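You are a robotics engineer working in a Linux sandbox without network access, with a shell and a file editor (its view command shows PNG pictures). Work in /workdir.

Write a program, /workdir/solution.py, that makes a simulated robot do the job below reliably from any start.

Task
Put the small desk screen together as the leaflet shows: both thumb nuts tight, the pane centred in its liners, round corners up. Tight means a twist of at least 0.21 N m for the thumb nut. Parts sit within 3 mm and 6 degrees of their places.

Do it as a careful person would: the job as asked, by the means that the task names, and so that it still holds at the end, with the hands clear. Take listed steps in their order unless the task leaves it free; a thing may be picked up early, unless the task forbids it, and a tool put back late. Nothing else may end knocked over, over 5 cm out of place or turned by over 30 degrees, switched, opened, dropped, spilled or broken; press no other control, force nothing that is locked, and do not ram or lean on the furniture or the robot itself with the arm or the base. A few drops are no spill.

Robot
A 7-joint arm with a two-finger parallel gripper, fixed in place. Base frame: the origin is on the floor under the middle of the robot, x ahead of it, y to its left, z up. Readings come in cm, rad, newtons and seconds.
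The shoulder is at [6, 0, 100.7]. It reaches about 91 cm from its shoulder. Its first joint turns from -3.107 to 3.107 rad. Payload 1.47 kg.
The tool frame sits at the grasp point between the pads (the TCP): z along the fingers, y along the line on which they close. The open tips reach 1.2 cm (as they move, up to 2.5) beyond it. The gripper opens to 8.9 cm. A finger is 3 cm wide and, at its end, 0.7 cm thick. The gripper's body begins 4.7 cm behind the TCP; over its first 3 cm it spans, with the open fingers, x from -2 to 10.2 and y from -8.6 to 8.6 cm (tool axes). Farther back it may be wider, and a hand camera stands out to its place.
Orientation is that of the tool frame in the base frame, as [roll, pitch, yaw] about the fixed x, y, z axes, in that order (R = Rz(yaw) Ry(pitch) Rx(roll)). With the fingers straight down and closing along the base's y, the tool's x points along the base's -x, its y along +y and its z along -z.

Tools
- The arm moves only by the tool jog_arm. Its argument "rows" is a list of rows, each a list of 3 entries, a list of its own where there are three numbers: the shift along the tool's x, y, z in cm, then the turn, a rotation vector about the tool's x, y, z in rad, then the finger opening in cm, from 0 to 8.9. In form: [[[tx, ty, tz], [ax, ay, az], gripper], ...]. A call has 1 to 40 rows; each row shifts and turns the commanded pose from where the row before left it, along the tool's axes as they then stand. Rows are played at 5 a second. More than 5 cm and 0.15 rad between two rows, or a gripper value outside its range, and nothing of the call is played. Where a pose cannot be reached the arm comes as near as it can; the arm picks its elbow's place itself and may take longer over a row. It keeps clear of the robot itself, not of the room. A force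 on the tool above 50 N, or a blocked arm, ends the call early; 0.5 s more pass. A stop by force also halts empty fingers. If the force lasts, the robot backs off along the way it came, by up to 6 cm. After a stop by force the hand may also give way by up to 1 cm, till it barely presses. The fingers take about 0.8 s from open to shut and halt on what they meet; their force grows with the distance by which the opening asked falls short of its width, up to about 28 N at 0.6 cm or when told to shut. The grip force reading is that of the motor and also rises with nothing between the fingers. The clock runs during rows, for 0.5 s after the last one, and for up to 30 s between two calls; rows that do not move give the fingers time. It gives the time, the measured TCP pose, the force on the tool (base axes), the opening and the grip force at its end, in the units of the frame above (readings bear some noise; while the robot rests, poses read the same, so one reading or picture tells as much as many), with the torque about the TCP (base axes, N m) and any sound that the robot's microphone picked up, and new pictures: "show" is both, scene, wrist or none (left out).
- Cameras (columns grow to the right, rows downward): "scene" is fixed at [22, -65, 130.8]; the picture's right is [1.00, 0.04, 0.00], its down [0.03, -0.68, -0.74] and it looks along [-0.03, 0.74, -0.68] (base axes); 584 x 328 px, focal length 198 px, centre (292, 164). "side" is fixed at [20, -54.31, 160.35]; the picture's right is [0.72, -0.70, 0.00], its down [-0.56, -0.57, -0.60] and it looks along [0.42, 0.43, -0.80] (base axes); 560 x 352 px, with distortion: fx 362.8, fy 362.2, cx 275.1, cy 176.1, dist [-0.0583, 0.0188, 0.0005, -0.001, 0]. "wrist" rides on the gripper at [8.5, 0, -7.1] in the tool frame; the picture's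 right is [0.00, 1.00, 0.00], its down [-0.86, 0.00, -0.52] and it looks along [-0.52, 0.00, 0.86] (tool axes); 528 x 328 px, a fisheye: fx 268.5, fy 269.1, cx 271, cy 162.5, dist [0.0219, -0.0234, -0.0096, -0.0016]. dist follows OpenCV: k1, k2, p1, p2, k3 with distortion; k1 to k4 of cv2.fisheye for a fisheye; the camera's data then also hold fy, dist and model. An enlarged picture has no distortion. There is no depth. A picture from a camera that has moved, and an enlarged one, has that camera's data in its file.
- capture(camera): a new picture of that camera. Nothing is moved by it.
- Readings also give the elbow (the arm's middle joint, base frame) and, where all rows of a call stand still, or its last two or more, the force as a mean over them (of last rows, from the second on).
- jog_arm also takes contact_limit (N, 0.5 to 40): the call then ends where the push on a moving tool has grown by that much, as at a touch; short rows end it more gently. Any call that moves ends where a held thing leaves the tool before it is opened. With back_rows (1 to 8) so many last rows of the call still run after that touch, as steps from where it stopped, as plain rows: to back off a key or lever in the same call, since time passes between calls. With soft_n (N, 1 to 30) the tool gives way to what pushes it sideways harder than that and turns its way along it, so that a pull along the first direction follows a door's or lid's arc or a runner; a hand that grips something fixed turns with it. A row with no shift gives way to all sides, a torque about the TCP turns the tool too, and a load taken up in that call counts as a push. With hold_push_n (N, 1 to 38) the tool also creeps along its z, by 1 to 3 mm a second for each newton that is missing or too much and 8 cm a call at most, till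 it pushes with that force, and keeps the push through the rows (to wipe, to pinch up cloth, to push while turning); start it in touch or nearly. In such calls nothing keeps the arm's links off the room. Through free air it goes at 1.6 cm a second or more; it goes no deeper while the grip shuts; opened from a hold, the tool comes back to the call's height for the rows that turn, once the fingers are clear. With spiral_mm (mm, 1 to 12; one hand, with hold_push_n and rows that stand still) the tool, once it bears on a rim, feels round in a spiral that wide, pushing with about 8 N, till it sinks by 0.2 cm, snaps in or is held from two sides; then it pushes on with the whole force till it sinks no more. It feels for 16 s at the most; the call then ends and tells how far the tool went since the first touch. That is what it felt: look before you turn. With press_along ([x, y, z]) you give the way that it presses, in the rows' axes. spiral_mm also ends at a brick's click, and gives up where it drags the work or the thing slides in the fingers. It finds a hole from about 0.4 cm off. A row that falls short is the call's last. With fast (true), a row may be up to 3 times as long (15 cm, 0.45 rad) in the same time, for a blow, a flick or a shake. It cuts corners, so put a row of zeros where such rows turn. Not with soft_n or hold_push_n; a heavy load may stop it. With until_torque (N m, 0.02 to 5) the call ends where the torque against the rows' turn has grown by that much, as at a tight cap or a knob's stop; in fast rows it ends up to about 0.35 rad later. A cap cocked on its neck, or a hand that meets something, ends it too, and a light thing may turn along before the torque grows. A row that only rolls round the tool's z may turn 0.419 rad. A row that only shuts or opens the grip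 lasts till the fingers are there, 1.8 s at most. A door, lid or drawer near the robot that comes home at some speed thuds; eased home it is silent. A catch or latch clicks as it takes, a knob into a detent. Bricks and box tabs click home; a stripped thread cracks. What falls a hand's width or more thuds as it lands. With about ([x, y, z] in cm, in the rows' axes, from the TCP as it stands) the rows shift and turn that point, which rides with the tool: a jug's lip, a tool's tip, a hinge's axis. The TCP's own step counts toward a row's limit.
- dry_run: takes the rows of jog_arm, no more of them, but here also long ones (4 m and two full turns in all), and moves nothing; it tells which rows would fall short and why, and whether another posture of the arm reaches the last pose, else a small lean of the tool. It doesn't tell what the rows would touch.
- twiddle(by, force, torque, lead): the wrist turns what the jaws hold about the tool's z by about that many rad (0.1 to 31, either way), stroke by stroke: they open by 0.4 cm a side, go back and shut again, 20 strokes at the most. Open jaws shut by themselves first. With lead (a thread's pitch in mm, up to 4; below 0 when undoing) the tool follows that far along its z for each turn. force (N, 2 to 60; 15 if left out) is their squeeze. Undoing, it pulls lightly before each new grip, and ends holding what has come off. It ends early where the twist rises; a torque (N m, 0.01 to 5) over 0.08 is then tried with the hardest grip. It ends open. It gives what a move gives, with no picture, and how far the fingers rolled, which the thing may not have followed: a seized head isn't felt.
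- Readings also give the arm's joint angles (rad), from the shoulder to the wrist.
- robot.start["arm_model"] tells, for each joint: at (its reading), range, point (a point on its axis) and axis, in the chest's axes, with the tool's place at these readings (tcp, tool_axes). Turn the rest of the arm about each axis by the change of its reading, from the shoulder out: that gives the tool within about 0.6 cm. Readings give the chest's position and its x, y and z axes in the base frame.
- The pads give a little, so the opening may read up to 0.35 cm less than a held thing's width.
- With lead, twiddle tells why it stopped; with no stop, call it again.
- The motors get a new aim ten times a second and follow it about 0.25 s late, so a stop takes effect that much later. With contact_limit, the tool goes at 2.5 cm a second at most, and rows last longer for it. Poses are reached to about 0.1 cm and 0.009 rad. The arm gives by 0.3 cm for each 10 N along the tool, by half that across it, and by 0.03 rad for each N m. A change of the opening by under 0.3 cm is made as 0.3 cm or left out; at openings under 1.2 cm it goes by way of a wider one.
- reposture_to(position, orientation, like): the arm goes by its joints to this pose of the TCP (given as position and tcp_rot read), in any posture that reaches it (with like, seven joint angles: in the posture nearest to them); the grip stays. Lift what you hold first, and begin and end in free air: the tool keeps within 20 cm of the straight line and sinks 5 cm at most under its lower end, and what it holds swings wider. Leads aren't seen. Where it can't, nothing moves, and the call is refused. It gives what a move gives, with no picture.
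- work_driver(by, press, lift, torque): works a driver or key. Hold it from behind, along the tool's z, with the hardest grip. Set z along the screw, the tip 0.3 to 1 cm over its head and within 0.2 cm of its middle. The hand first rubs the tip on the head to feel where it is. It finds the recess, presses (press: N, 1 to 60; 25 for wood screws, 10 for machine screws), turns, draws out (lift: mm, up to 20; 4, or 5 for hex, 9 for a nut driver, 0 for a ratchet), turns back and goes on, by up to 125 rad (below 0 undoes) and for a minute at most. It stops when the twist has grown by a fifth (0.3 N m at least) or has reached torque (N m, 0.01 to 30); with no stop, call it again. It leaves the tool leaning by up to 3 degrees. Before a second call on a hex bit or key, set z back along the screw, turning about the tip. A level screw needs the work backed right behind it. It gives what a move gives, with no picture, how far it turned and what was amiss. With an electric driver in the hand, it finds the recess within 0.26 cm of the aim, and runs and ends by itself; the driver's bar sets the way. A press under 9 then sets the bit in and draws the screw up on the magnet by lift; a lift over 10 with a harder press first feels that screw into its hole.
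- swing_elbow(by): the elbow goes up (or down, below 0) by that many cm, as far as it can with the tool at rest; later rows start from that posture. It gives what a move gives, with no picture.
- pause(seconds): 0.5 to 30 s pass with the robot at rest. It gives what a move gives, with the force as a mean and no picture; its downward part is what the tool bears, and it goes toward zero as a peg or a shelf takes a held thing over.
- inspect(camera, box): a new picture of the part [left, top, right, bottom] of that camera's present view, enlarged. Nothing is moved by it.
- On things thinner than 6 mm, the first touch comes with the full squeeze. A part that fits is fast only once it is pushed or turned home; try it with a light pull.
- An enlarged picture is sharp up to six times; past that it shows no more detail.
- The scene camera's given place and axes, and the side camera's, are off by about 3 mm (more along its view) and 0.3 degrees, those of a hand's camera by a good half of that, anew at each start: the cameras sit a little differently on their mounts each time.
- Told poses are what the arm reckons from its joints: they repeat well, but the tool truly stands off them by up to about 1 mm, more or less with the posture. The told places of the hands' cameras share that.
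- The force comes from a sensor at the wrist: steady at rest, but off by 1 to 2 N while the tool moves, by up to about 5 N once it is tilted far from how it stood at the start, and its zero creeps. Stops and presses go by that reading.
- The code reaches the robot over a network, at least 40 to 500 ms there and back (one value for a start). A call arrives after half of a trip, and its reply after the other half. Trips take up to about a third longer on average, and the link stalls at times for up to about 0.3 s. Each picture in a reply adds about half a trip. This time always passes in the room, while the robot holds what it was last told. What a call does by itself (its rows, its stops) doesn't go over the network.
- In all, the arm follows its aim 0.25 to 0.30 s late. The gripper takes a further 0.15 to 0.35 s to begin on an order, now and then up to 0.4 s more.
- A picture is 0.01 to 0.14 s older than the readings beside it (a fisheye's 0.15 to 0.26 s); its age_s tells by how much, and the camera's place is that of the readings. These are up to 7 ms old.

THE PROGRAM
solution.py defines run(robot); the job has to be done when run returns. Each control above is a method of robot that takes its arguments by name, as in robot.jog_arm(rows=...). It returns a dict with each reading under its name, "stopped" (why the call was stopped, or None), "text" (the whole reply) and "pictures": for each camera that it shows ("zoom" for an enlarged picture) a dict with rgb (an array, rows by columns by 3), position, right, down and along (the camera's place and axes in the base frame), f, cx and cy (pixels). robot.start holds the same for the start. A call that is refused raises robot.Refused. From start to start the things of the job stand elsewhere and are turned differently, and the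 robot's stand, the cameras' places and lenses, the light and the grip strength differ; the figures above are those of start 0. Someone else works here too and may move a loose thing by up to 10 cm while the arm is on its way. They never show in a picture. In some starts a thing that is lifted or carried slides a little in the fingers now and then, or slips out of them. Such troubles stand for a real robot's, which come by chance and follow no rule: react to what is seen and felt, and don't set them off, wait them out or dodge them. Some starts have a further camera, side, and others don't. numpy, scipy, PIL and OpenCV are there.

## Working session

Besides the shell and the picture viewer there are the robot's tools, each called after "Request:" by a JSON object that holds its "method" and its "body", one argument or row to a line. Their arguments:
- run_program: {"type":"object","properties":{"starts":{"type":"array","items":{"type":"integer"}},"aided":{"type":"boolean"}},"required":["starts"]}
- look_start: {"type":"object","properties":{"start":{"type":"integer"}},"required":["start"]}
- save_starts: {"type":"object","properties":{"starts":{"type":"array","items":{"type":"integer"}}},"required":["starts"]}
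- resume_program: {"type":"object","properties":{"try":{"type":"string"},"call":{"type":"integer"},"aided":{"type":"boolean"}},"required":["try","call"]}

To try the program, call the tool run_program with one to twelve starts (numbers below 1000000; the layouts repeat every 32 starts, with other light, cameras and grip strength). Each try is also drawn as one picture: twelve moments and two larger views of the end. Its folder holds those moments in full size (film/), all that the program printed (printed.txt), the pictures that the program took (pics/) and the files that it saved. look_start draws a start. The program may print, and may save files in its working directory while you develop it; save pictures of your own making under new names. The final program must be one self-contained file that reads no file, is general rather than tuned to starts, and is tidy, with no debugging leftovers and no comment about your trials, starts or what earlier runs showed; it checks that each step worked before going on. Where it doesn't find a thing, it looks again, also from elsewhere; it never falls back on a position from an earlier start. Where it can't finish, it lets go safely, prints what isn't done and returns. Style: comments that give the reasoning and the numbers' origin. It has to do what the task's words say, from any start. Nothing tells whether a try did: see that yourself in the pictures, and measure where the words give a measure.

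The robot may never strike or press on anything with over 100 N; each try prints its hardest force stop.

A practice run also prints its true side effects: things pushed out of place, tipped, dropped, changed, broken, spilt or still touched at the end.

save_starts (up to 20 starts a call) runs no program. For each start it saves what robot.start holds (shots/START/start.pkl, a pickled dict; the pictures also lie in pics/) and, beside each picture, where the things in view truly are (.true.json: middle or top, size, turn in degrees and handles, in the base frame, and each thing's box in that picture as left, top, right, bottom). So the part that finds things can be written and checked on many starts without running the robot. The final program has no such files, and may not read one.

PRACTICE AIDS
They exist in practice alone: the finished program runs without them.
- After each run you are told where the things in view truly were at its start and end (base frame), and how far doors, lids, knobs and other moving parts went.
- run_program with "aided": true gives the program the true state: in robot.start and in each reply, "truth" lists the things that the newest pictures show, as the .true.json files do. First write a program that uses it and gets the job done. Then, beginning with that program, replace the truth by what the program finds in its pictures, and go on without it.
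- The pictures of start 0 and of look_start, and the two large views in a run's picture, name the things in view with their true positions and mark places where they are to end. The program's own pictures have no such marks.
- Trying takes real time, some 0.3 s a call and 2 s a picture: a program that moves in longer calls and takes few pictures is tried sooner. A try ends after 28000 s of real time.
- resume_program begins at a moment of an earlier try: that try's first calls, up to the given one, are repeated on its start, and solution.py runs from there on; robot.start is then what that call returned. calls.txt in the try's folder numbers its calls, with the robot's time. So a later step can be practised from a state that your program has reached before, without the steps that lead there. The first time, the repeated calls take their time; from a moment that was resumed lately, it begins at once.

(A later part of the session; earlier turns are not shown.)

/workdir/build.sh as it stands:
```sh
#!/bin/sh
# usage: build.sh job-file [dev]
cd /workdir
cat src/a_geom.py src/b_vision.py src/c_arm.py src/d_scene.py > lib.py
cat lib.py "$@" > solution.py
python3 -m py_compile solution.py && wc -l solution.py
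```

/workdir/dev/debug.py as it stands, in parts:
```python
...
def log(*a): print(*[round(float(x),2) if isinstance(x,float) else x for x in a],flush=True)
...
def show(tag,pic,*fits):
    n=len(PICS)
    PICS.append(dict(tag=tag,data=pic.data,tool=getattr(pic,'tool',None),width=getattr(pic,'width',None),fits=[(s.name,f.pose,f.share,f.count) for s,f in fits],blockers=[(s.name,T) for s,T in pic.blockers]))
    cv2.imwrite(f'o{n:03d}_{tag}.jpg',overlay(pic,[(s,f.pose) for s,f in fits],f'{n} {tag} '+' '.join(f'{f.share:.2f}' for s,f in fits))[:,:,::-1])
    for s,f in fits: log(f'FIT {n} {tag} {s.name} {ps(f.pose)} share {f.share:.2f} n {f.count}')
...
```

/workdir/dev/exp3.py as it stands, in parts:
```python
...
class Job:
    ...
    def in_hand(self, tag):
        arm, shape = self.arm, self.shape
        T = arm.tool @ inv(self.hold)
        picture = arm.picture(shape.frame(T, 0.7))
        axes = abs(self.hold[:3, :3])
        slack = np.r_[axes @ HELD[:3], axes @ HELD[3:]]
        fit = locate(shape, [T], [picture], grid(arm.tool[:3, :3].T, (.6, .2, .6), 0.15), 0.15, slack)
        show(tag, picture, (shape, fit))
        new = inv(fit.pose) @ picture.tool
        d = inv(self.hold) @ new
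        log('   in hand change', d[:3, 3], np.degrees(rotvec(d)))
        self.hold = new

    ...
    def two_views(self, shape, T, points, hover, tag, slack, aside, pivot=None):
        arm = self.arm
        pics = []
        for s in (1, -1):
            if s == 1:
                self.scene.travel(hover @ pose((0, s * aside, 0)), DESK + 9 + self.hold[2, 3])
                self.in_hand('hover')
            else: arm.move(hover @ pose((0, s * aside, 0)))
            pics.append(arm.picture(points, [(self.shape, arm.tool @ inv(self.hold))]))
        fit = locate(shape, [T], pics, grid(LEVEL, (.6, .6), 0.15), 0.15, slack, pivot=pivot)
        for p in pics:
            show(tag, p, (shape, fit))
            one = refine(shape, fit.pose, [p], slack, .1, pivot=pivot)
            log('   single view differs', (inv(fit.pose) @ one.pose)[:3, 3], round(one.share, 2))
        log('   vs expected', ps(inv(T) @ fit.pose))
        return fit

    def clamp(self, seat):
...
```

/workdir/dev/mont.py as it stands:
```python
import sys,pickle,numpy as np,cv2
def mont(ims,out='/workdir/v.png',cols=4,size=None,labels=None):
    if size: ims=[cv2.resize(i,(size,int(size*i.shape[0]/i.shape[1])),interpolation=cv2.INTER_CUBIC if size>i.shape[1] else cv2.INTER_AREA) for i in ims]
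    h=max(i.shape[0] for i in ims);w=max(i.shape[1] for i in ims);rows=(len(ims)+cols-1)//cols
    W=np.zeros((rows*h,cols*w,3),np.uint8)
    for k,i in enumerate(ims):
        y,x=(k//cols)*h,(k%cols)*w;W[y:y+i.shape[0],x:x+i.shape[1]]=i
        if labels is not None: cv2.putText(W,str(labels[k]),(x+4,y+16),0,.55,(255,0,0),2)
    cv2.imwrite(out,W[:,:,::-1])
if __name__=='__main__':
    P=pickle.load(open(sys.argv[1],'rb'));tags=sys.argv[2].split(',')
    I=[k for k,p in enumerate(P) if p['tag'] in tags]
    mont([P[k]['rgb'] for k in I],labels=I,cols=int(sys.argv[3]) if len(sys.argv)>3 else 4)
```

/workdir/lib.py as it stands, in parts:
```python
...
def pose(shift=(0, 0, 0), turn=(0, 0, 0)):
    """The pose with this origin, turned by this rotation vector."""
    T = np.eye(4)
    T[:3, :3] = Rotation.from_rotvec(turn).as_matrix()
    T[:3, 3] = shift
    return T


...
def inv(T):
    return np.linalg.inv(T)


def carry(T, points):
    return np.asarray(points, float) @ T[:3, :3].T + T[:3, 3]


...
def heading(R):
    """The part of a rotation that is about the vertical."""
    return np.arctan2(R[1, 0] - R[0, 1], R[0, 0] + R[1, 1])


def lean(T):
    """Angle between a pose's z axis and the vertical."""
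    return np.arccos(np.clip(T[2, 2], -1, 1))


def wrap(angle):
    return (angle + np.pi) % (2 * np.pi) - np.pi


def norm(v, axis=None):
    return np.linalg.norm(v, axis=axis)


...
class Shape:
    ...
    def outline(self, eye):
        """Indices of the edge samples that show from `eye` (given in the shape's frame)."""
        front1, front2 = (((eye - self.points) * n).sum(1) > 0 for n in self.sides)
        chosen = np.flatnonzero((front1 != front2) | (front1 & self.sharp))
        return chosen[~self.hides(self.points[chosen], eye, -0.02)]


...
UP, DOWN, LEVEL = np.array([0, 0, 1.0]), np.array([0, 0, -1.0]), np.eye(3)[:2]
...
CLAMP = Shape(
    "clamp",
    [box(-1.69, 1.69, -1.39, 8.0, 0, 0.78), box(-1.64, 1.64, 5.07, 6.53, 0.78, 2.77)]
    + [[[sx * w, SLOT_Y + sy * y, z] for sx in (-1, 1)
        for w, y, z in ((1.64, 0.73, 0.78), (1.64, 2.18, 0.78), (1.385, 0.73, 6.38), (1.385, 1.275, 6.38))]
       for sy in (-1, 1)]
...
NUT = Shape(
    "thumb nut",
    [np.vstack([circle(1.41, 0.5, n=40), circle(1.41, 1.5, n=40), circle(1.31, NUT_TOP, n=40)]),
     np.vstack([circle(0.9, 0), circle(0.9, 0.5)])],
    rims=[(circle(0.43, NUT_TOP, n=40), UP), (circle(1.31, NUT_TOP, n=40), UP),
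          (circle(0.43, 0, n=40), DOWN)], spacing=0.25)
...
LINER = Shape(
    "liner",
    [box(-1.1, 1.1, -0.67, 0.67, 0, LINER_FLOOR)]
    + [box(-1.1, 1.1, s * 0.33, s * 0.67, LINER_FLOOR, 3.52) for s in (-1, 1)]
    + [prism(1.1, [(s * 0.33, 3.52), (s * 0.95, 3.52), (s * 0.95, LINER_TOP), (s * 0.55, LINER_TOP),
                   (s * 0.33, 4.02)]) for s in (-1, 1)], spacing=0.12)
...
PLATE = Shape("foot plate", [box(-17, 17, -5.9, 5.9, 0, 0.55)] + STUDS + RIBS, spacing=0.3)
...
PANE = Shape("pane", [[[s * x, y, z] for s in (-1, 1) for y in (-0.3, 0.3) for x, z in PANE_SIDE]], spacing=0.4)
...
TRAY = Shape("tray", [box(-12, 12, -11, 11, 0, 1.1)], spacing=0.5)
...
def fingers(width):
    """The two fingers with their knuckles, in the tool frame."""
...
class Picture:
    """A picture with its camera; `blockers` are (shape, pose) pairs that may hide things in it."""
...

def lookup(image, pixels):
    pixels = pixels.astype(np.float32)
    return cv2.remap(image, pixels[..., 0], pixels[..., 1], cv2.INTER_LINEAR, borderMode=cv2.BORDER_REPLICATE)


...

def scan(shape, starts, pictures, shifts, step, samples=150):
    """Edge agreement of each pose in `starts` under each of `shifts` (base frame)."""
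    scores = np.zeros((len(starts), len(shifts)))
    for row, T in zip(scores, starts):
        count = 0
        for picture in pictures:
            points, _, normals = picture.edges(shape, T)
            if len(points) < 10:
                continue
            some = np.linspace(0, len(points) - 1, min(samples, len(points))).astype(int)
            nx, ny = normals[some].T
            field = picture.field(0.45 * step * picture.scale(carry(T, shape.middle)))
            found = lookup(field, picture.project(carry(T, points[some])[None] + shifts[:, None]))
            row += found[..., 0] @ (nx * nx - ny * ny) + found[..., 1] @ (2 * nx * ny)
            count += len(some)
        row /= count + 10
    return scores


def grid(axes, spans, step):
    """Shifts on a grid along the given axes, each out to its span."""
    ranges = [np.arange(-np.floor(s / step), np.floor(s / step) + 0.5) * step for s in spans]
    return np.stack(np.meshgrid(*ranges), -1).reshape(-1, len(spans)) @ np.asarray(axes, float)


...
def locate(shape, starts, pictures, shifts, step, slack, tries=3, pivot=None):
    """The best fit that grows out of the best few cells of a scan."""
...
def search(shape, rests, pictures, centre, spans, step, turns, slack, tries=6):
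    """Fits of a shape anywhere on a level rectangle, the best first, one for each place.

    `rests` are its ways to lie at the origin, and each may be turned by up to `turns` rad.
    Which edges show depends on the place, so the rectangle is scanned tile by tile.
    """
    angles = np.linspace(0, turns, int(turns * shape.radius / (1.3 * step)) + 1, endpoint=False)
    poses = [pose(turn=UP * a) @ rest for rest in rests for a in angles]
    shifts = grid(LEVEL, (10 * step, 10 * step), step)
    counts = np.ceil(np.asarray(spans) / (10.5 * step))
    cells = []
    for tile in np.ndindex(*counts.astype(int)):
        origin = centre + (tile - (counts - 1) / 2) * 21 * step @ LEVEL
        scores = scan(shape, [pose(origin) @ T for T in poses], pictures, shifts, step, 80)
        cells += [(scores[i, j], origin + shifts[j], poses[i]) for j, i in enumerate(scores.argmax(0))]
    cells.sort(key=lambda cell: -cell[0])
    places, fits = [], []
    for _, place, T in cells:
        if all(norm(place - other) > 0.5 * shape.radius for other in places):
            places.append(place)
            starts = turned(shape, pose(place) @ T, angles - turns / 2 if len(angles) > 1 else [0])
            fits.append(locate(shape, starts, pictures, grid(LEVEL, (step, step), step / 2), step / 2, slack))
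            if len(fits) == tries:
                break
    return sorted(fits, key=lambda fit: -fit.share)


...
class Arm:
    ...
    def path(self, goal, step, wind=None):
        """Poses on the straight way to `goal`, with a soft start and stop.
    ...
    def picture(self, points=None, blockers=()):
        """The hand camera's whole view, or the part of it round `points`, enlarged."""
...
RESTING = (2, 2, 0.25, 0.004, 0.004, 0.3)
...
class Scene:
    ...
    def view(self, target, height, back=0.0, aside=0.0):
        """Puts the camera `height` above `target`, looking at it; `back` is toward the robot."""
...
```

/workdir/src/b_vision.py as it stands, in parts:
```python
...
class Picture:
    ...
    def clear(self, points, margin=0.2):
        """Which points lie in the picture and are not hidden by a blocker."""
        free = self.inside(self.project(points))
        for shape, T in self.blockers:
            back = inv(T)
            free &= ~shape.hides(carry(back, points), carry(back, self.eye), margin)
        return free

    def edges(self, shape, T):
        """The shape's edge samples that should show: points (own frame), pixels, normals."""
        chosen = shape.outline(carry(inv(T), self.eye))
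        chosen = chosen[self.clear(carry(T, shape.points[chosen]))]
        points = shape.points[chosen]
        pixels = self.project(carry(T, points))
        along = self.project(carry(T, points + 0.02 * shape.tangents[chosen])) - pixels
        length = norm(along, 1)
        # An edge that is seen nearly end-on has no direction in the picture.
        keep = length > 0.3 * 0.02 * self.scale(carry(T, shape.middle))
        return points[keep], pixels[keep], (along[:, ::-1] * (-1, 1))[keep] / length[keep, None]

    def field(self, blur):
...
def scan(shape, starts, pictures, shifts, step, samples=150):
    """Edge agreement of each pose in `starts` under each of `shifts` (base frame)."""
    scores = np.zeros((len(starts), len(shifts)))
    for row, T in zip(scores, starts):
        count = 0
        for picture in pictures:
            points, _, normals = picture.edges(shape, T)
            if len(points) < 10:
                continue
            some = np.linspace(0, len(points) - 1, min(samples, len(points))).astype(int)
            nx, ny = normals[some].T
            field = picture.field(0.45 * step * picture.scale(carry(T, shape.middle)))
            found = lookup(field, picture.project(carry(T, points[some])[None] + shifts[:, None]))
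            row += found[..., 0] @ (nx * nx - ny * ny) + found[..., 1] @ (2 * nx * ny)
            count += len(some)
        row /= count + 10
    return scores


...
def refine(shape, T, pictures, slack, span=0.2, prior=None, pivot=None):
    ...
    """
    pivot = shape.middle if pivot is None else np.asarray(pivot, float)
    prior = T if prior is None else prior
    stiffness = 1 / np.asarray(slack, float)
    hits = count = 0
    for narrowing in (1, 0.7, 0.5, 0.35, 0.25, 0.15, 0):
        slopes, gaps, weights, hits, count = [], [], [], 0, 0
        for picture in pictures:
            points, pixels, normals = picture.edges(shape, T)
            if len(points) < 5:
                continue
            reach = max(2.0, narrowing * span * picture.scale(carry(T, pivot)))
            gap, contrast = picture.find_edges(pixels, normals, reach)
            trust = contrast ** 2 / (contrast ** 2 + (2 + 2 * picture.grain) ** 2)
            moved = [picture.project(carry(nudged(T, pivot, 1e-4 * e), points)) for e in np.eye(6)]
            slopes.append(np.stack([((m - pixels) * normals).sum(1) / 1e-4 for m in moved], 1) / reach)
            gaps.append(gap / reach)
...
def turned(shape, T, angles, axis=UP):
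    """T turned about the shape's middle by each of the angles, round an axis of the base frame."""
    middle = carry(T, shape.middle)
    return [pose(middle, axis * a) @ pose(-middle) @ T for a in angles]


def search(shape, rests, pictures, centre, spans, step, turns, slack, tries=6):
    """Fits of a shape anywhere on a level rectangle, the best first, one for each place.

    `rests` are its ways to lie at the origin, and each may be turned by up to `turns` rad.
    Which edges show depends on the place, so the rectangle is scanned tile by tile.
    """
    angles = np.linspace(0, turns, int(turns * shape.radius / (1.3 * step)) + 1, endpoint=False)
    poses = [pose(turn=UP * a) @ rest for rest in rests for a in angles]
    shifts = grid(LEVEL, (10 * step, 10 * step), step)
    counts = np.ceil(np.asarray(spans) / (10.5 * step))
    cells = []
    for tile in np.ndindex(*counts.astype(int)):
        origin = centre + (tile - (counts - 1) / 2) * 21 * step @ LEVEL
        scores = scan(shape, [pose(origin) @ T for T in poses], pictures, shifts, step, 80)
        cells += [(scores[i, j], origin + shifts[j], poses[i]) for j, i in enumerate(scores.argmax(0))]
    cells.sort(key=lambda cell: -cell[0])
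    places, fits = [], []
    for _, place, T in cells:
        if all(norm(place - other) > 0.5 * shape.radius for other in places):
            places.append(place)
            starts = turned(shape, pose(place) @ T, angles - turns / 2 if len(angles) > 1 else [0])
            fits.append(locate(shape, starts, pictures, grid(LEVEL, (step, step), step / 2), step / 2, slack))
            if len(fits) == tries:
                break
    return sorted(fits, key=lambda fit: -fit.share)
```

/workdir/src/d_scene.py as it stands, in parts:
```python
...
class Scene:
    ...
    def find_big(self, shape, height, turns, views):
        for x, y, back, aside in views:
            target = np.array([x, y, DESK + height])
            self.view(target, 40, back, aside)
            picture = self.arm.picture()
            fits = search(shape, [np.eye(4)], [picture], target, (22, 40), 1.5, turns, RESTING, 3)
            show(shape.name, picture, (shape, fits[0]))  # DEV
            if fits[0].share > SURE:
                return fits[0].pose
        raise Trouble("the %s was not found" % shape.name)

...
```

View /workdir/runs/009_start2/film.png

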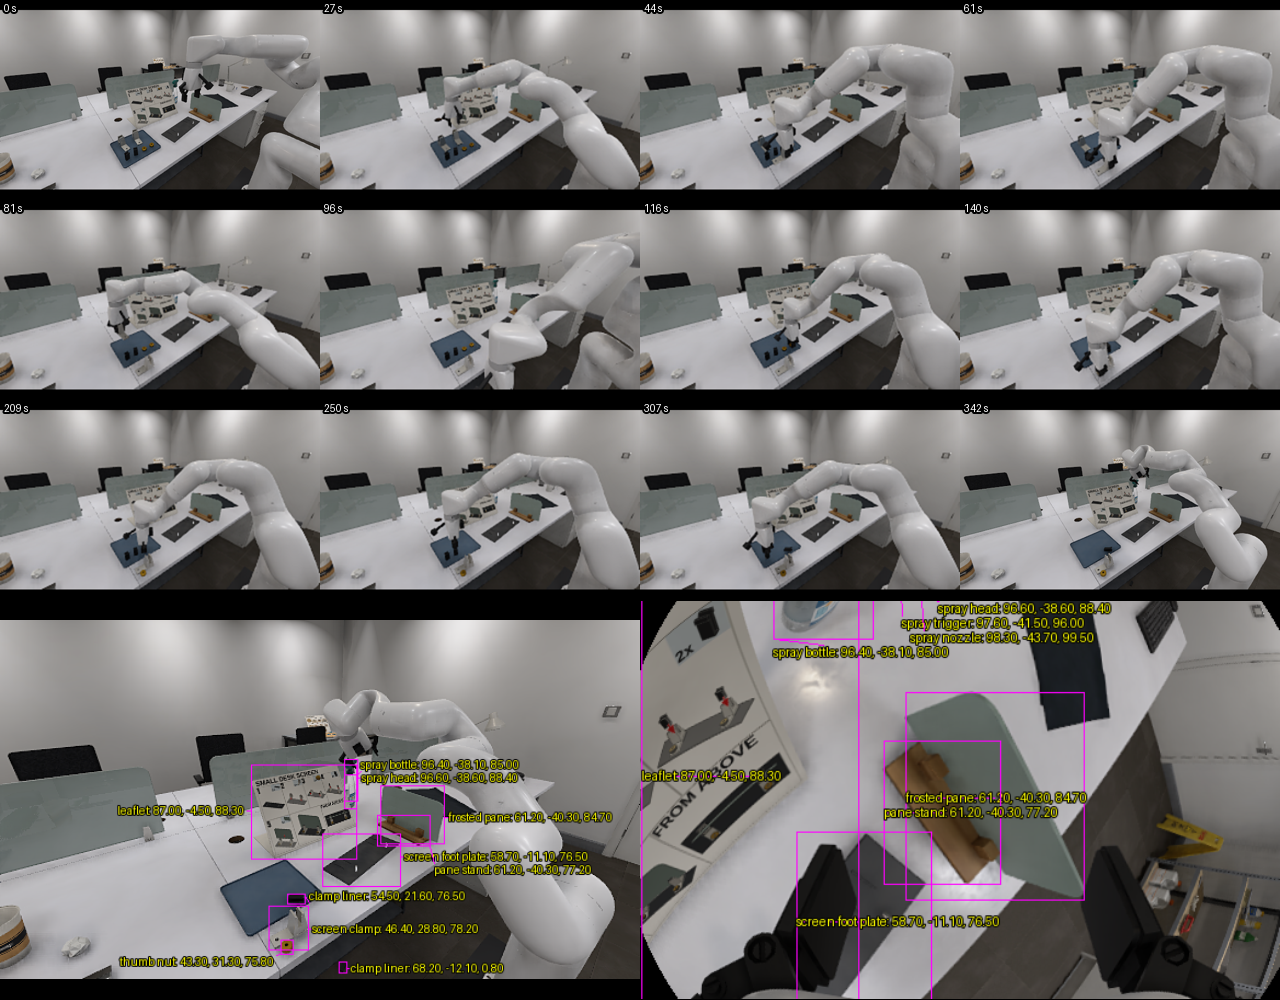

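```bash
cd /workdir; python3 - <<'E'
s=open('src/b_vision.py').read()
s=s.replace('''            fits.append(locate(shape, starts, pictures, grid(LEVEL, (step, step), step / 2), step / 2, slack))
''','''            fit = locate(shape, starts, pictures, grid(LEVEL, (step, step), step / 2), step / 2, slack)
            # A sliver at the border matches any straight line: two thirds have to be in view.
            whole = sum(len(shape.outline(carry(inv(fit.pose), picture.eye))) for picture in pictures)
            fit.share *= min(1, 1.5 * fit.count / whole)
            fits.append(fit)
''')
s=s.replace('''            count += len(some)
        row /= count + 10
''','''            count += len(some)
        row /= max(count, least) + 10
''').replace("def scan(shape, starts, pictures, shifts, step, samples=150):","def scan(shape, starts, pictures, shifts, step, samples=150, least=0):")
s=s.replace("row /= max(count, least) + 10","row /= count + 10").replace(", least=0","")
s=s.replace("cv2.INTER_LINEAR, borderMode=cv2.BORDER_REPLICATE)","cv2.INTER_LINEAR, borderMode=border)").replace("def lookup(image, pixels):","def lookup(image, pixels, border=cv2.BORDER_REPLICATE):")
s=s.replace("shifts[:, None]))\n            row +=","shifts[:, None]),\n                           cv2.BORDER_CONSTANT)\n            row +=")
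open('src/b_vision.py','w').write(s)
s=open('dev/exp3.py').read()
s=s.replace("        new = inv(fit.pose) @ picture.tool\n","        assert fit.share > .5\n        new = inv(fit.pose) @ picture.tool\n")
s=s.replace("        log('   vs expected', ps(inv(T) @ fit.pose))\n","        log('   vs expected', ps(inv(T) @ fit.pose))\n        assert fit.share > .5\n")
open('dev/exp3.py','w').write(s)
E
./build.sh dev/exp3.py dev/debug.py
cat > dev/pp.py <<'E'
import pickle,sys
sys.path.insert(0,'/workdir')
from lib import *
SH={s.name:s for s in globals().values() if isinstance(s,Shape)}
np.set_printoptions(precision=2,suppress=True,linewidth=200)
def ps(T): return f"{T[:3,3].round(2).tolist()} yaw {np.degrees(heading(T)):.1f} lean {np.degrees(lean(T)):.1f}"
def load(run):
    out=[]
    for p in pickle.load(open(f'/workdir/runs/{run}/pics.pkl','rb')):
        P=Picture(p['data'],[(SH[n] if n in SH else fingers(round(p['width'],1)),T) for n,T in p['blockers']]);P.tool=p['tool'];P.rec=p;P.tag=p['tag'];out.append(P)
    return out
E
cat > dev/sheet.py <<'E'
import sys,glob,cv2
from mont import mont
run=sys.argv[1];I=[]
for a in sys.argv[2].split(','):
    I+=list(range(int(a.split('-')[0]),int(a.split('-')[-1])+1))
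f=[g for i in I for g in glob.glob(f'/workdir/runs/{run}/o{i:03d}_*.jpg')]
mont([cv2.imread(x)[:,:,::-1] for x in f],cols=int(sys.argv[3]) if len(sys.argv)>3 else 4,size=int(sys.argv[4]) if len(sys.argv)>4 else 380)
E
python3 -c "
from dev.pp import *
P=load('009_start2')
for f in search(PLATE,[np.eye(4)],P[:1],np.array([63,-8,75]),(22,40),1.5,2*np.pi,RESTING,4): print(ps(f.pose),f.share,f.count)
for p in P[-1:]:
  for f in search(PANE,[np.eye(4)],[p],np.array([61,-42,76.2]),(22,40),1.5,np.pi,RESTING,4): print(ps(f.pose),f.share,f.count)
"; python3 dev/sheet.py 009_start2 0,1,4-8,12-15,19-21 5 320
```

```text
886 solution.py
[59.03, -11.21, 74.97] yaw -80.8 lean 0.0 0.9588336192109777 583
[46.24, 21.81, 75.02] yaw -88.6 lean 0.0 0.33984375 289
[34.91, 28.69, 74.94] yaw -179.0 lean 0.1 0.17588932806324112 89
[34.43, 19.83, 74.97] yaw 90.6 lean 0.0 0.166015625 110
[41.52, -74.11, 76.18] yaw 4.4 lean 0.1 0.47560975609756095 328
[74.32, -70.02, 76.17] yaw 156.6 lean 0.1 0.42203389830508475 184
[53.06, -23.2, 76.23] yaw 78.8 lean 0.1 0.2764505119453925 181
[58.16, -15.49, 76.23] yaw 133.9 lean 0.2 0.17781155015197567 143
```

View /workdir/v.png

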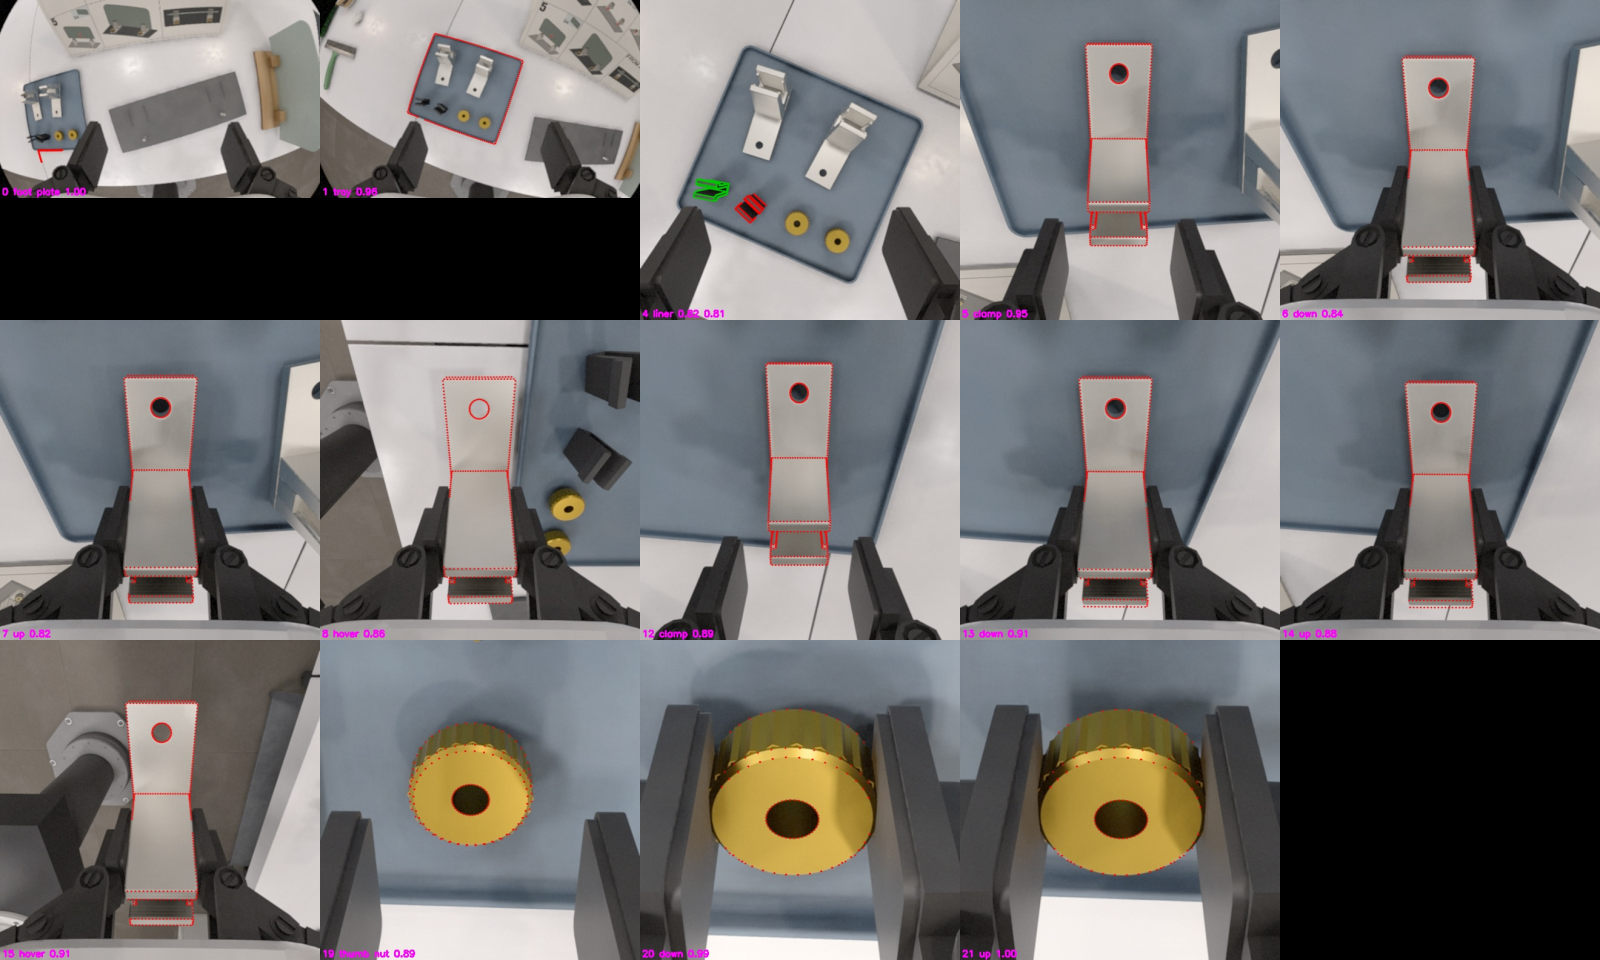

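```bash
cd /workdir; python3 - <<'E'
s=open('src/b_vision.py').read()
s=s.replace('''        """The shape's edge samples that should show: points (own frame), pixels, normals."""
        chosen = shape.outline(carry(inv(T), self.eye))
        chosen = chosen[self.clear(carry(T, shape.points[chosen]))]
''','''        """The shape's edge samples that should show: points (own frame), pixels and normals,
        and what part of its whole outline they are."""
        whole = shape.outline(carry(inv(T), self.eye))
        chosen = whole[self.clear(carry(T, shape.points[whole]))]
''')
s=s.replace('''        return points[keep], pixels[keep], (along[:, ::-1] * (-1, 1))[keep] / length[keep, None]
''','''        normals = along[keep, ::-1] * (-1, 1) / length[keep, None]
        return points[keep], pixels[keep], normals, len(chosen) / max(1, len(whole))
''')
s=s.replace("points, _, normals = picture.edges(shape, T)","points, _, normals, part = picture.edges(shape, T)")
s=s.replace("row += found[..., 0] @ (nx * nx - ny * ny) + found[..., 1] @ (2 * nx * ny)","row += min(1, 1.5 * part) * (found[..., 0] @ (nx * nx - ny * ny) + found[..., 1] @ (2 * nx * ny))")
s=s.replace("points, pixels, normals = picture.edges(shape, T)","points, pixels, normals, _ = picture.edges(shape, T)")
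s=s.replace('''            whole = sum(len(shape.outline(carry(inv(fit.pose), picture.eye))) for picture in pictures)
            fit.share *= min(1, 1.5 * fit.count / whole)
''','''            fit.share *= min(1, 1.5 * max(picture.edges(shape, fit.pose)[3] for picture in pictures))
''')
open('src/b_vision.py','w').write(s)
E
./build.sh dev/exp3.py dev/debug.py
python3 -c "
from dev.pp import *
P=load('009_start2')
for f in search(PLATE,[np.eye(4)],P[:1],np.array([63,-8,75]),(22,40),1.5,2*np.pi,RESTING,2): print(ps(f.pose),f.share,f.count)
print(P[-1].tag)
for p in P[-1:]:
  for f in search(PANE,[np.eye(4)],[p],np.array([61,-42,76.2]),(22,40),1.5,np.pi,RESTING,4): print(ps(f.pose),f.share,f.count)
"
```

```text
887 solution.py
[59.03, -11.21, 74.97] yaw -80.8 lean 0.0 0.9588336192109777 583
[57.56, -2.14, 74.91] yaw 99.3 lean 0.0 0.4841628959276018 442
pane
[61.49, -40.63, 76.09] yaw -0.9 lean 0.2 0.8158730158730159 315
[79.38, -10.07, 76.23] yaw 90.8 lean 0.4 0.6742857142857143 175
[41.52, -74.11, 76.18] yaw 4.4 lean 0.1 0.47560975609756095 328
[74.32, -70.02, 76.17] yaw 156.6 lean 0.1 0.4220338983050848 184
```

Request:
{"method": "run_program", "body": {
  "starts": [2],
  "aided": true
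}}

```text
start 2: the program ran to its end; ended at 74 s after 39 calls; force stops 0; side effects: none; picture: runs/010_start2/film.png
truly, at the start (base frame, cm): screen foot plate middle [58.7, -11.1, 76.5], turned -81.0 degrees; screen clamp middle [66.1, 31.5, 78.6], turned -83.0 degrees; clamp liner middle [56.0, 33.6, 77.6], turned -77.0 degrees; screen clamp middle [66.2, 22.5, 78.6], turned -94.0 degrees; clamp liner middle [56.1, 28.6, 77.6], turned -109.0 degrees; frosted pane middle [61.2, -40.3, 84.7], turned -1.0 degrees; thumb nut middle [56.2, 23.1, 76.2], turned -89.0 degrees; thumb nut middle [56.3, 17.9, 76.2], turned -89.0 degrees; parts tray middle [62.7, 25.7, 75.5], turned -89.0 degrees
truly, at the end (base frame, cm): screen foot plate middle [58.7, -11.1, 76.5], turned -81.0 degrees; screen clamp middle [66.0, 24.6, 78.6], turned -97.0 degrees; clamp liner middle [56.0, 33.6, 77.6], turned -77.0 degrees; screen clamp middle [57.1, -1.3, 79.0], turned -81.0 degrees; clamp liner middle [56.1, 28.6, 77.6], turned -109.0 degrees; frosted pane middle [61.2, -40.3, 84.7], turned -1.0 degrees; thumb nut middle [56.2, 23.1, 76.2], turned -89.0 degrees; thumb nut middle [56.3, 17.9, 76.2], turned -89.0 degrees; parts tray middle [62.7, 25.7, 75.5], turned -89.0 degrees; leaflet middle [87.0, -4.5, 88.3], turned -90.0 degrees
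```

```bash
cd /workdir; cut -c1-200 runs/010_start2/log.txt | tail -n +9; python3 dev/sheet.py 010_start2 8-14 4 400
```

```text
room 2.24 lean 0.0
FIT 5 clamp clamp [62.83, 22.77, 75.33] yaw -94.0 lean 0.2 share 0.96 n 441
  #12 jog_ n=12 {'contact_limit': 8} t=33.0 p=[68.5, 22.38, 79.24] F=[0.0, 0.2, 0.3] T=[-0.03, 0.01, 0.01] w=4.6 g=0.0 q3,7=-0.1,-2.8 
FIT 6 down clamp [62.82, 22.73, 75.3] yaw -94.0 lean 0.3 share 0.85 n 332
   in hand change [-0.02  0.03  0.01] [-0.1   0.1   0.08]
FIT 7 up clamp [62.86, 22.71, 76.27] yaw -94.0 lean 1.6 share 0.83 n 336
   in hand change [-0.06  0.01  0.11] [ 0.18  1.31 -0.01]
FIT 8 hover clamp [53.47, 1.54, 79.0] yaw -80.8 lean 1.6 share 0.87 n 331
   in hand change [ 0.07 -0.02 -0.11] [-0.04 -1.57  0.08]
FIT 9 plate foot plate [58.58, -11.18, 75.0] yaw -80.6 lean 0.4 share 0.96 n 408
   single view differs [ 0.01  0.02 -0.01] 0.92
FIT 10 plate foot plate [58.58, -11.18, 75.0] yaw -80.6 lean 0.4 share 0.96 n 408
   single view differs [ 0.03 -0.02  0.09] 0.98
   vs expected [-0.1, -0.43, 0.05] yaw 0.1 lean 0.4
  #28 jog_ n=17 {'contact_limit': 4} t=53.1 p=[59.32, -0.87, 79.67] F=[-0.2, 0.1, 0.1] T=[-0.03, 0.01, 0.0] w=3.29 g=27.7 q3,7=0.7,-3.0 ["stopped in row 17: the force on the tool changed by as much as
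TOUCH True left 0.09
FIT 11 placed clamp [53.63, -1.79, 75.76] yaw -80.6 lean 0.3 share 0.87 n 444
placed vs seat [-0.07, 0.04, 0.09] yaw 0.0 lean 0.1
room 4.51 lean 0.0
FIT 12 clamp clamp [63.78, 32.13, 75.27] yaw -88.8 lean 0.1 share 0.09 n 566
FIT 13 clamp clamp [61.01, 25.18, 75.15] yaw -95.7 lean 0.2 share 0.53 n 370
FIT 13 clamp clamp [62.47, 22.76, 74.94] yaw 128.3 lean 0.0 share 0.34 n 715
FIT 14 thumb nut thumb nut [56.35, 23.11, 75.14] yaw -0.0 lean 0.0 share 0.93 n 177
FIT 14 thumb nut thumb nut [56.48, 17.88, 75.23] yaw 0.6 lean 0.0 share 0.89 n 187
FIT 15 liner liner [56.13, 33.76, 75.07] yaw 103.3 lean 0.1 share 0.84 n 375
FIT 15 liner liner [56.2, 28.68, 75.05] yaw 71.0 lean 0.0 share 0.82 n 163
Traceback (most recent call last):
  File "solution.py", line 884, in run
    try: _run(Spy(robot))
         ~~~~^^^^^^^^^^^^
  File "solution.py", line 845, in run
    for seat in SEATS: job.clamp(seat)
                       ~~~~~~~~~^^^^^^
  File "solution.py", line 768, in clamp
    self.pick(CLAMP, grasps, 3.3, 4.6, 6, lambda G: arm.spare(raised(scene.plate @ seat @ G, 4)) > .8)
    ~~~~~~~~~^^^^^^^^^^^^^^^^^^^^^^^^^^^^^^^^^^^^^^^^^^^^^^^^^^^^^^^^^^^^^^^^^^^^^^^^^^^^^^^^^^^^^^^^^
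  File "solution.py", line 736, in pick
    T = [T for s, T in scene.loose if s is shape][0]
        ~~~~~~~~~~~~~~~~~~~~~~~~~~~~~~~~~~~~~~~~~^^^
IndexError: list index out of range
```

View /workdir/v.png

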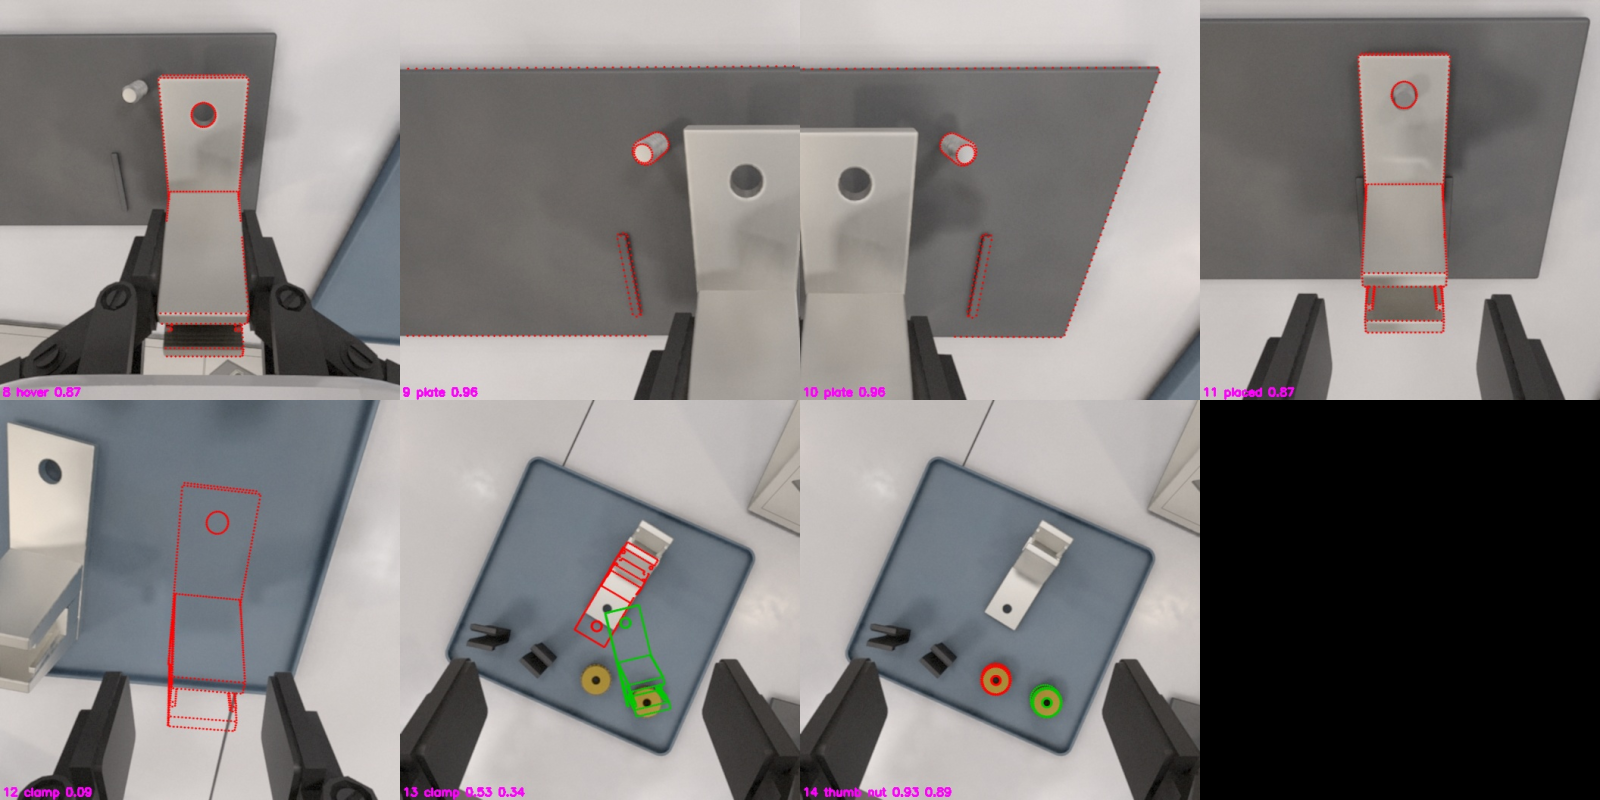

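```bash
cd /workdir; python3 - <<'E'
s=open('src/b_vision.py').read()
a=s.index("    places, fits = [], []")
s=s[:a]+'''    places, fits = [], []
    for _, place, T in cells:
        if len(places) < tries and all(norm(place - other) > 2.1 * step for other in places):
            places.append(place)
            # The scan is too coarse to tell a thing's front from its back: try both.
            near = [a + b for a in (0, np.pi) if a < turns or not a
                    for b in np.array([-0.6, 0, 0.6] if turns else [0]) * step / shape.radius]
            fit = locate(shape, turned(shape, pose(place) @ T, near), pictures,
                         grid(LEVEL, (step, step), step / 2), step / 2, slack, 2)
            # A sliver at the border matches any straight line: two thirds have to be in view.
            fit.share *= min(1, 1.5 * max(picture.edges(shape, fit.pose)[3] for picture in pictures))
            fits.append(fit)
    kept = []
    for fit in sorted(fits, key=lambda fit: -fit.share):
        if all(norm(carry(fit.pose, shape.middle) - carry(other.pose, shape.middle)) > 0.6 * shape.radius
               for other in kept):
            kept.append(fit)
    return kept
'''
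s=s.replace("step, turns, slack, tries=6):","step, turns, slack, tries=10):")
open('src/b_vision.py','w').write(s)
s=open('src/d_scene.py').read()
s=s.replace("1.5, turns, RESTING, 3)","1.5, turns, RESTING, 5)")
open('src/d_scene.py','w').write(s)
E
./build.sh dev/exp3.py dev/debug.py
cat > dev/t_search.py <<'E'
from pp import *
import time
def pic(p):
    P=Picture(p['data']);P.blockers.append((fingers(8.9),p['tool']));return P
def rest(shape): return pose((-shape.middle[0],-shape.middle[1],0))
def rep(name,shape,fits,tr,t0):
    out=[]
    for f in fits[:3]:
        m=carry(f.pose,shape.middle)
        d=[np.hypot(*(m[:2]-t['centre'][:2])) for t in tr]; k=np.argmin(d)
        a=np.degrees(wrap(heading(f.pose)-np.radians(tr[k]['yaw'])))
        if shape is NUT: a=0
        if shape in(LINER,TRAY): a=(a+90)%180-90
        out.append(f"{f.share:.2f}"+('*' if d[k]<.8 and abs(a)<5 else ' '))
    return f' {name} {time.time()-t0:.0f}s '+' '.join(out)
for s in map(int,sys.argv[1:]):
    S={p['tag']:p for p in pickle.load(open(f'/workdir/runs/008_start{s}/S.pkl','rb'))}
    tr={(t['name'],tuple(t['centre'])):t for p in S.values() for t in p['truth']}.values()
    g=lambda n:[t for t in tr if t['name']==n]
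    W=[pic(S[k]) for k in('wide0',)];o=str(s)
    t0=time.time();o+=rep('plate',PLATE,search(PLATE,[np.eye(4)],W,np.array([63,0,75]),(22,40),1.5,2*np.pi,RESTING,5),g('screen foot plate'),t0)
    t0=time.time();o+=rep('tray',TRAY,search(TRAY,[np.eye(4)],W,np.array([63,0,75]),(22,40),1.5,np.pi,RESTING,5),g('parts tray'),t0)
    W=[pic(S['tray'])];c=np.array([*g('parts tray')[0]['centre'][:2],75.4])
    t0=time.time();o+=rep('clamp',CLAMP,search(CLAMP,[rest(CLAMP)],W,c,(12,12),.6,2*np.pi,RESTING),g('screen clamp'),t0)
    t0=time.time();o+=rep('nut',NUT,search(NUT,[np.eye(4)],W,c,(12,12),.3,0,RESTING),g('thumb nut'),t0)
    t0=time.time();o+=rep('liner',LINER,search(LINER,[np.eye(4)],W,c,(12,12),.3,np.pi,RESTING),g('clamp liner'),t0)
    print(o,flush=True)
E
python3 -c "
from dev.pp import *
P=load('010_start2')
for f in search(CLAMP,[pose((0,-3.3,0))],[P[13]],np.array([63,25.8,75.0]),(12,12),.6,2*np.pi,RESTING)[:2]: print(ps(f.pose),f.share,f.count)
"; cd dev; export OMP_NUM_THREADS=1 OPENBLAS_NUM_THREADS=1; python3 t_search.py 0 1 3 4 6 8 & python3 t_search.py 13 16 20 24 26 29; wait
```

```text
893 solution.py
[62.95, 24.98, 75.45] yaw -97.0 lean 0.0 0.9074733096085409 562
[56.78, 28.61, 74.92] yaw 23.1 lean 0.1 0.3993660855784469 631
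0 plate 2s 0.99* 0.54  0.44  tray 1s 0.95* 0.71  0.69  clamp 1s 0.89* 0.85* 0.24  nut 0s 0.93* 0.91* 0.61  liner 1s 0.94* 0.85* 0.66 
13 plate 2s 0.98* 0.48  tray 1s 0.98* 0.69  0.36  clamp 1s 0.89* 0.88* 0.25  nut 0s 0.95* 0.93* 0.58  liner 1s 0.96* 0.82* 0.60 
1 plate 2s 0.96* 0.24  tray 1s 0.94* 0.58  0.43  clamp 1s 0.86* 0.85* 0.28  nut 0s 0.94* 0.93* 0.56  liner 1s 0.93* 0.87* 0.64 
16 plate 2s 0.97* tray 1s 0.90* 0.63  0.56  clamp 1s 0.89* 0.89* 0.26  nut 0s 0.94* 0.89* 0.64  liner 1s 0.95* 0.88* 0.58 
3 plate 2s 0.89* 0.36  tray 1s 0.96* 0.66  0.45  clamp 1s 0.87* 0.87* 0.66  nut 0s 0.92* 0.92* 0.60  liner 1s 0.94* 0.87* 0.59 
20 plate 2s 0.99* 0.34  0.21  tray 1s 0.96* 0.65  0.56  clamp 1s 0.87* 0.85* 0.30  nut 0s 0.93* 0.92* 0.56  liner 1s 0.91* 0.83* 0.65 
4 plate 2s 0.87* tray 1s 0.93* 0.51  0.40  clamp 1s 0.84* 0.84* 0.24  nut 0s 0.95* 0.92* 0.60  liner 1s 0.93* 0.84* 0.74 
24 plate 2s 0.94* tray 1s 0.97* 0.60  0.56  clamp 1s 0.89* 0.87* 0.36  nut 0s 0.94* 0.94* 0.63  liner 1s 0.94* 0.88* 0.63 
6 plate 2s 0.96* 0.39  tray 1s 0.96* 0.73  0.53  clamp 1s 0.89* 0.87* 0.25  nut 0s 0.94* 0.93* 0.54  liner 1s 0.94* 0.88* 0.68 
26 plate 2s 0.95* 0.39  0.33  tray 1s 0.95* 0.67  0.50  clamp 1s 0.88* 0.87* 0.68  nut 0s 0.93* 0.92* 0.60  liner 1s 0.94* 0.87* 0.61 
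8 plate 2s 0.93* 0.41  0.30  tray 1s 0.97* 0.36  clamp 1s 0.85* 0.81* 0.63  nut 0s 0.94* 0.93* 0.56  liner 1s 0.91* 0.83* 0.63 
29 plate 2s 0.98* tray 1s 0.96* 0.68  0.51  clamp 1s 0.91* 0.90* 0.69  nut 0s 0.95* 0.94* 0.59  liner 1s 0.96* 0.89* 0.70 
```

Request:
{"method": "run_program", "body": {
  "starts": [2],
  "aided": true
}}

```text
start 2: the program ran to its end; ended at 131 s after 79 calls; force stops 0; side effects: screen nut0 is still touched; picture: runs/011_start2/film.png
truly, at the start (base frame, cm): screen foot plate middle [58.7, -11.1, 76.5], turned -81.0 degrees; screen clamp middle [66.1, 31.5, 78.6], turned -83.0 degrees; clamp liner middle [56.0, 33.6, 77.6], turned -77.0 degrees; screen clamp middle [66.2, 22.5, 78.6], turned -94.0 degrees; clamp liner middle [56.1, 28.6, 77.6], turned -109.0 degrees; frosted pane middle [61.2, -40.3, 84.7], turned -1.0 degrees; thumb nut middle [56.2, 23.1, 76.2], turned -89.0 degrees; thumb nut middle [56.3, 17.9, 76.2], turned -89.0 degrees; parts tray middle [62.7, 25.7, 75.5], turned -89.0 degrees
truly, at the end (base frame, cm): screen foot plate middle [58.7, -11.1, 76.5], turned -81.0 degrees; screen clamp middle [60.3, -21.0, 79.0], turned -81.0 degrees; clamp liner middle [56.0, 33.6, 77.6], turned -77.0 degrees; screen clamp middle [57.0, -1.3, 79.0], turned -81.0 degrees; clamp liner middle [56.1, 28.6, 77.6], turned -109.0 degrees; frosted pane middle [61.2, -40.3, 84.7], turned -1.0 degrees; thumb nut middle [53.1, -3.9, 80.1], turned -139.0 degrees; thumb nut middle [56.3, 17.9, 76.2], turned -89.0 degrees; parts tray middle [62.7, 25.7, 75.5], turned -89.0 degrees; leaflet middle [87.0, -4.5, 88.3], turned -90.0 degrees; pane stand middle [61.2, -40.3, 77.2], turned -91.0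 degrees
truly, parts that move: spray trigger turns from 0 (shut) to 19 (open) degrees: -0 at the start, -0 to -0 on the way, -0 at the end
```

```bash
cd /workdir; cut -c1-170 runs/011_start2/log.txt | tail -n +27 | grep -v '^ *File\|~~~'; python3 dev/sheet.py 011_start2 22-29 4 400
```

```text
room 4.53 lean 0.0
FIT 12 clamp clamp [62.66, 31.12, 75.33] yaw -82.9 lean 0.1 share 0.88 n 444
  #39 jog_ n=12 {'contact_limit': 8} t=69.0 p=[68.27, 31.83, 79.44] F=[0.3, 0.4, 0.2] T=[-0.07, 0.05, -0.01] w=4.56 g=0.0 q3,7=0.6,-2.6 
FIT 13 down clamp [62.64, 31.07, 75.32] yaw -83.0 lean 0.1 share 0.86 n 332
   in hand change [-0.01  0.03  0.04] [ 0.18  0.09 -0.01]
FIT 14 up clamp [62.67, 31.1, 76.3] yaw -83.0 lean 0.2 share 0.86 n 332
   in hand change [-0.01  0.    0.01] [-0.01  0.09  0.  ]
FIT 15 hover clamp [56.15, -18.13, 79.05] yaw -80.8 lean 1.0 share 0.88 n 334
   in hand change [ 0.04 -0.   -0.01] [-0.01 -0.93 -0.01]
FIT 16 plate foot plate [58.61, -11.15, 75.12] yaw -80.6 lean 0.5 share 0.91 n 493
   single view differs [ 0.03 -0.02 -0.04] 0.93
FIT 17 plate foot plate [58.61, -11.15, 75.12] yaw -80.6 lean 0.5 share 0.91 n 493
   single view differs [-0.02  0.01 -0.02] 0.97
   vs expected [0.01, 0.04, 0.12] yaw 0.0 lean 0.1
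  #58 jog_ n=17 {'contact_limit': 4} t=105.0 p=[62.52, -20.62, 79.83] F=[0.2, 0.5, 0.4] T=[-0.11, 0.17, -0.02] w=3.29 g=27.7 q3,7=0.2,2.7 ["stopped in row 16: the force o
TOUCH True left 0.12
FIT 18 placed clamp [56.91, -21.55, 75.75] yaw -80.7 lean 0.5 share 0.87 n 445
placed vs seat [-0.02, 0.02, 0.08] yaw -0.1 lean 0.2
room 1.48 lean 0.0
FIT 19 thumb nut thumb nut [56.17, 22.93, 75.31] yaw -0.0 lean 0.1 share 0.95 n 186
  #67 jog_ n=7 {'contact_limit': 8} t=118.5 p=[56.24, 22.94, 78.23] F=[0.5, 0.4, 0.3] T=[-0.06, 0.07, -0.01] w=3.95 g=0.1 q3,7=0.5,2.8 
FIT 20 down thumb nut [56.26, 22.87, 75.34] yaw -0.0 lean 0.4 share 0.98 n 133
   in hand change [0.1  0.11 0.06] [ 0.29 -0.32  0.09]
FIT 21 up thumb nut [56.18, 22.89, 76.31] yaw -0.0 lean 0.3 share 0.97 n 133
   in hand change [ 0.01 -0.   -0.01] [ 0.02  0.2  -0.  ]
FIT 22 hover thumb nut [52.3, -0.06, 79.21] yaw -80.6 lean 0.7 share 0.97 n 133
   in hand change [-0.    0.01  0.01] [ 0.12 -0.4   0.07]
FIT 23 stud stud [53.22, -2.41, 75.64] yaw -80.6 lean 0.5 share 0.15 n 27
   single view differs [ 0. -0.  0.] 0.0
FIT 24 stud stud [53.22, -2.41, 75.64] yaw -80.6 lean 0.5 share 0.15 n 27
   single view differs [-0.06  0.31 -0.45] 0.24
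   vs expected [0.49, -0.5, -0.17] yaw 0.0 lean 0.0
Traceback (most recent call last):
AssertionError
```

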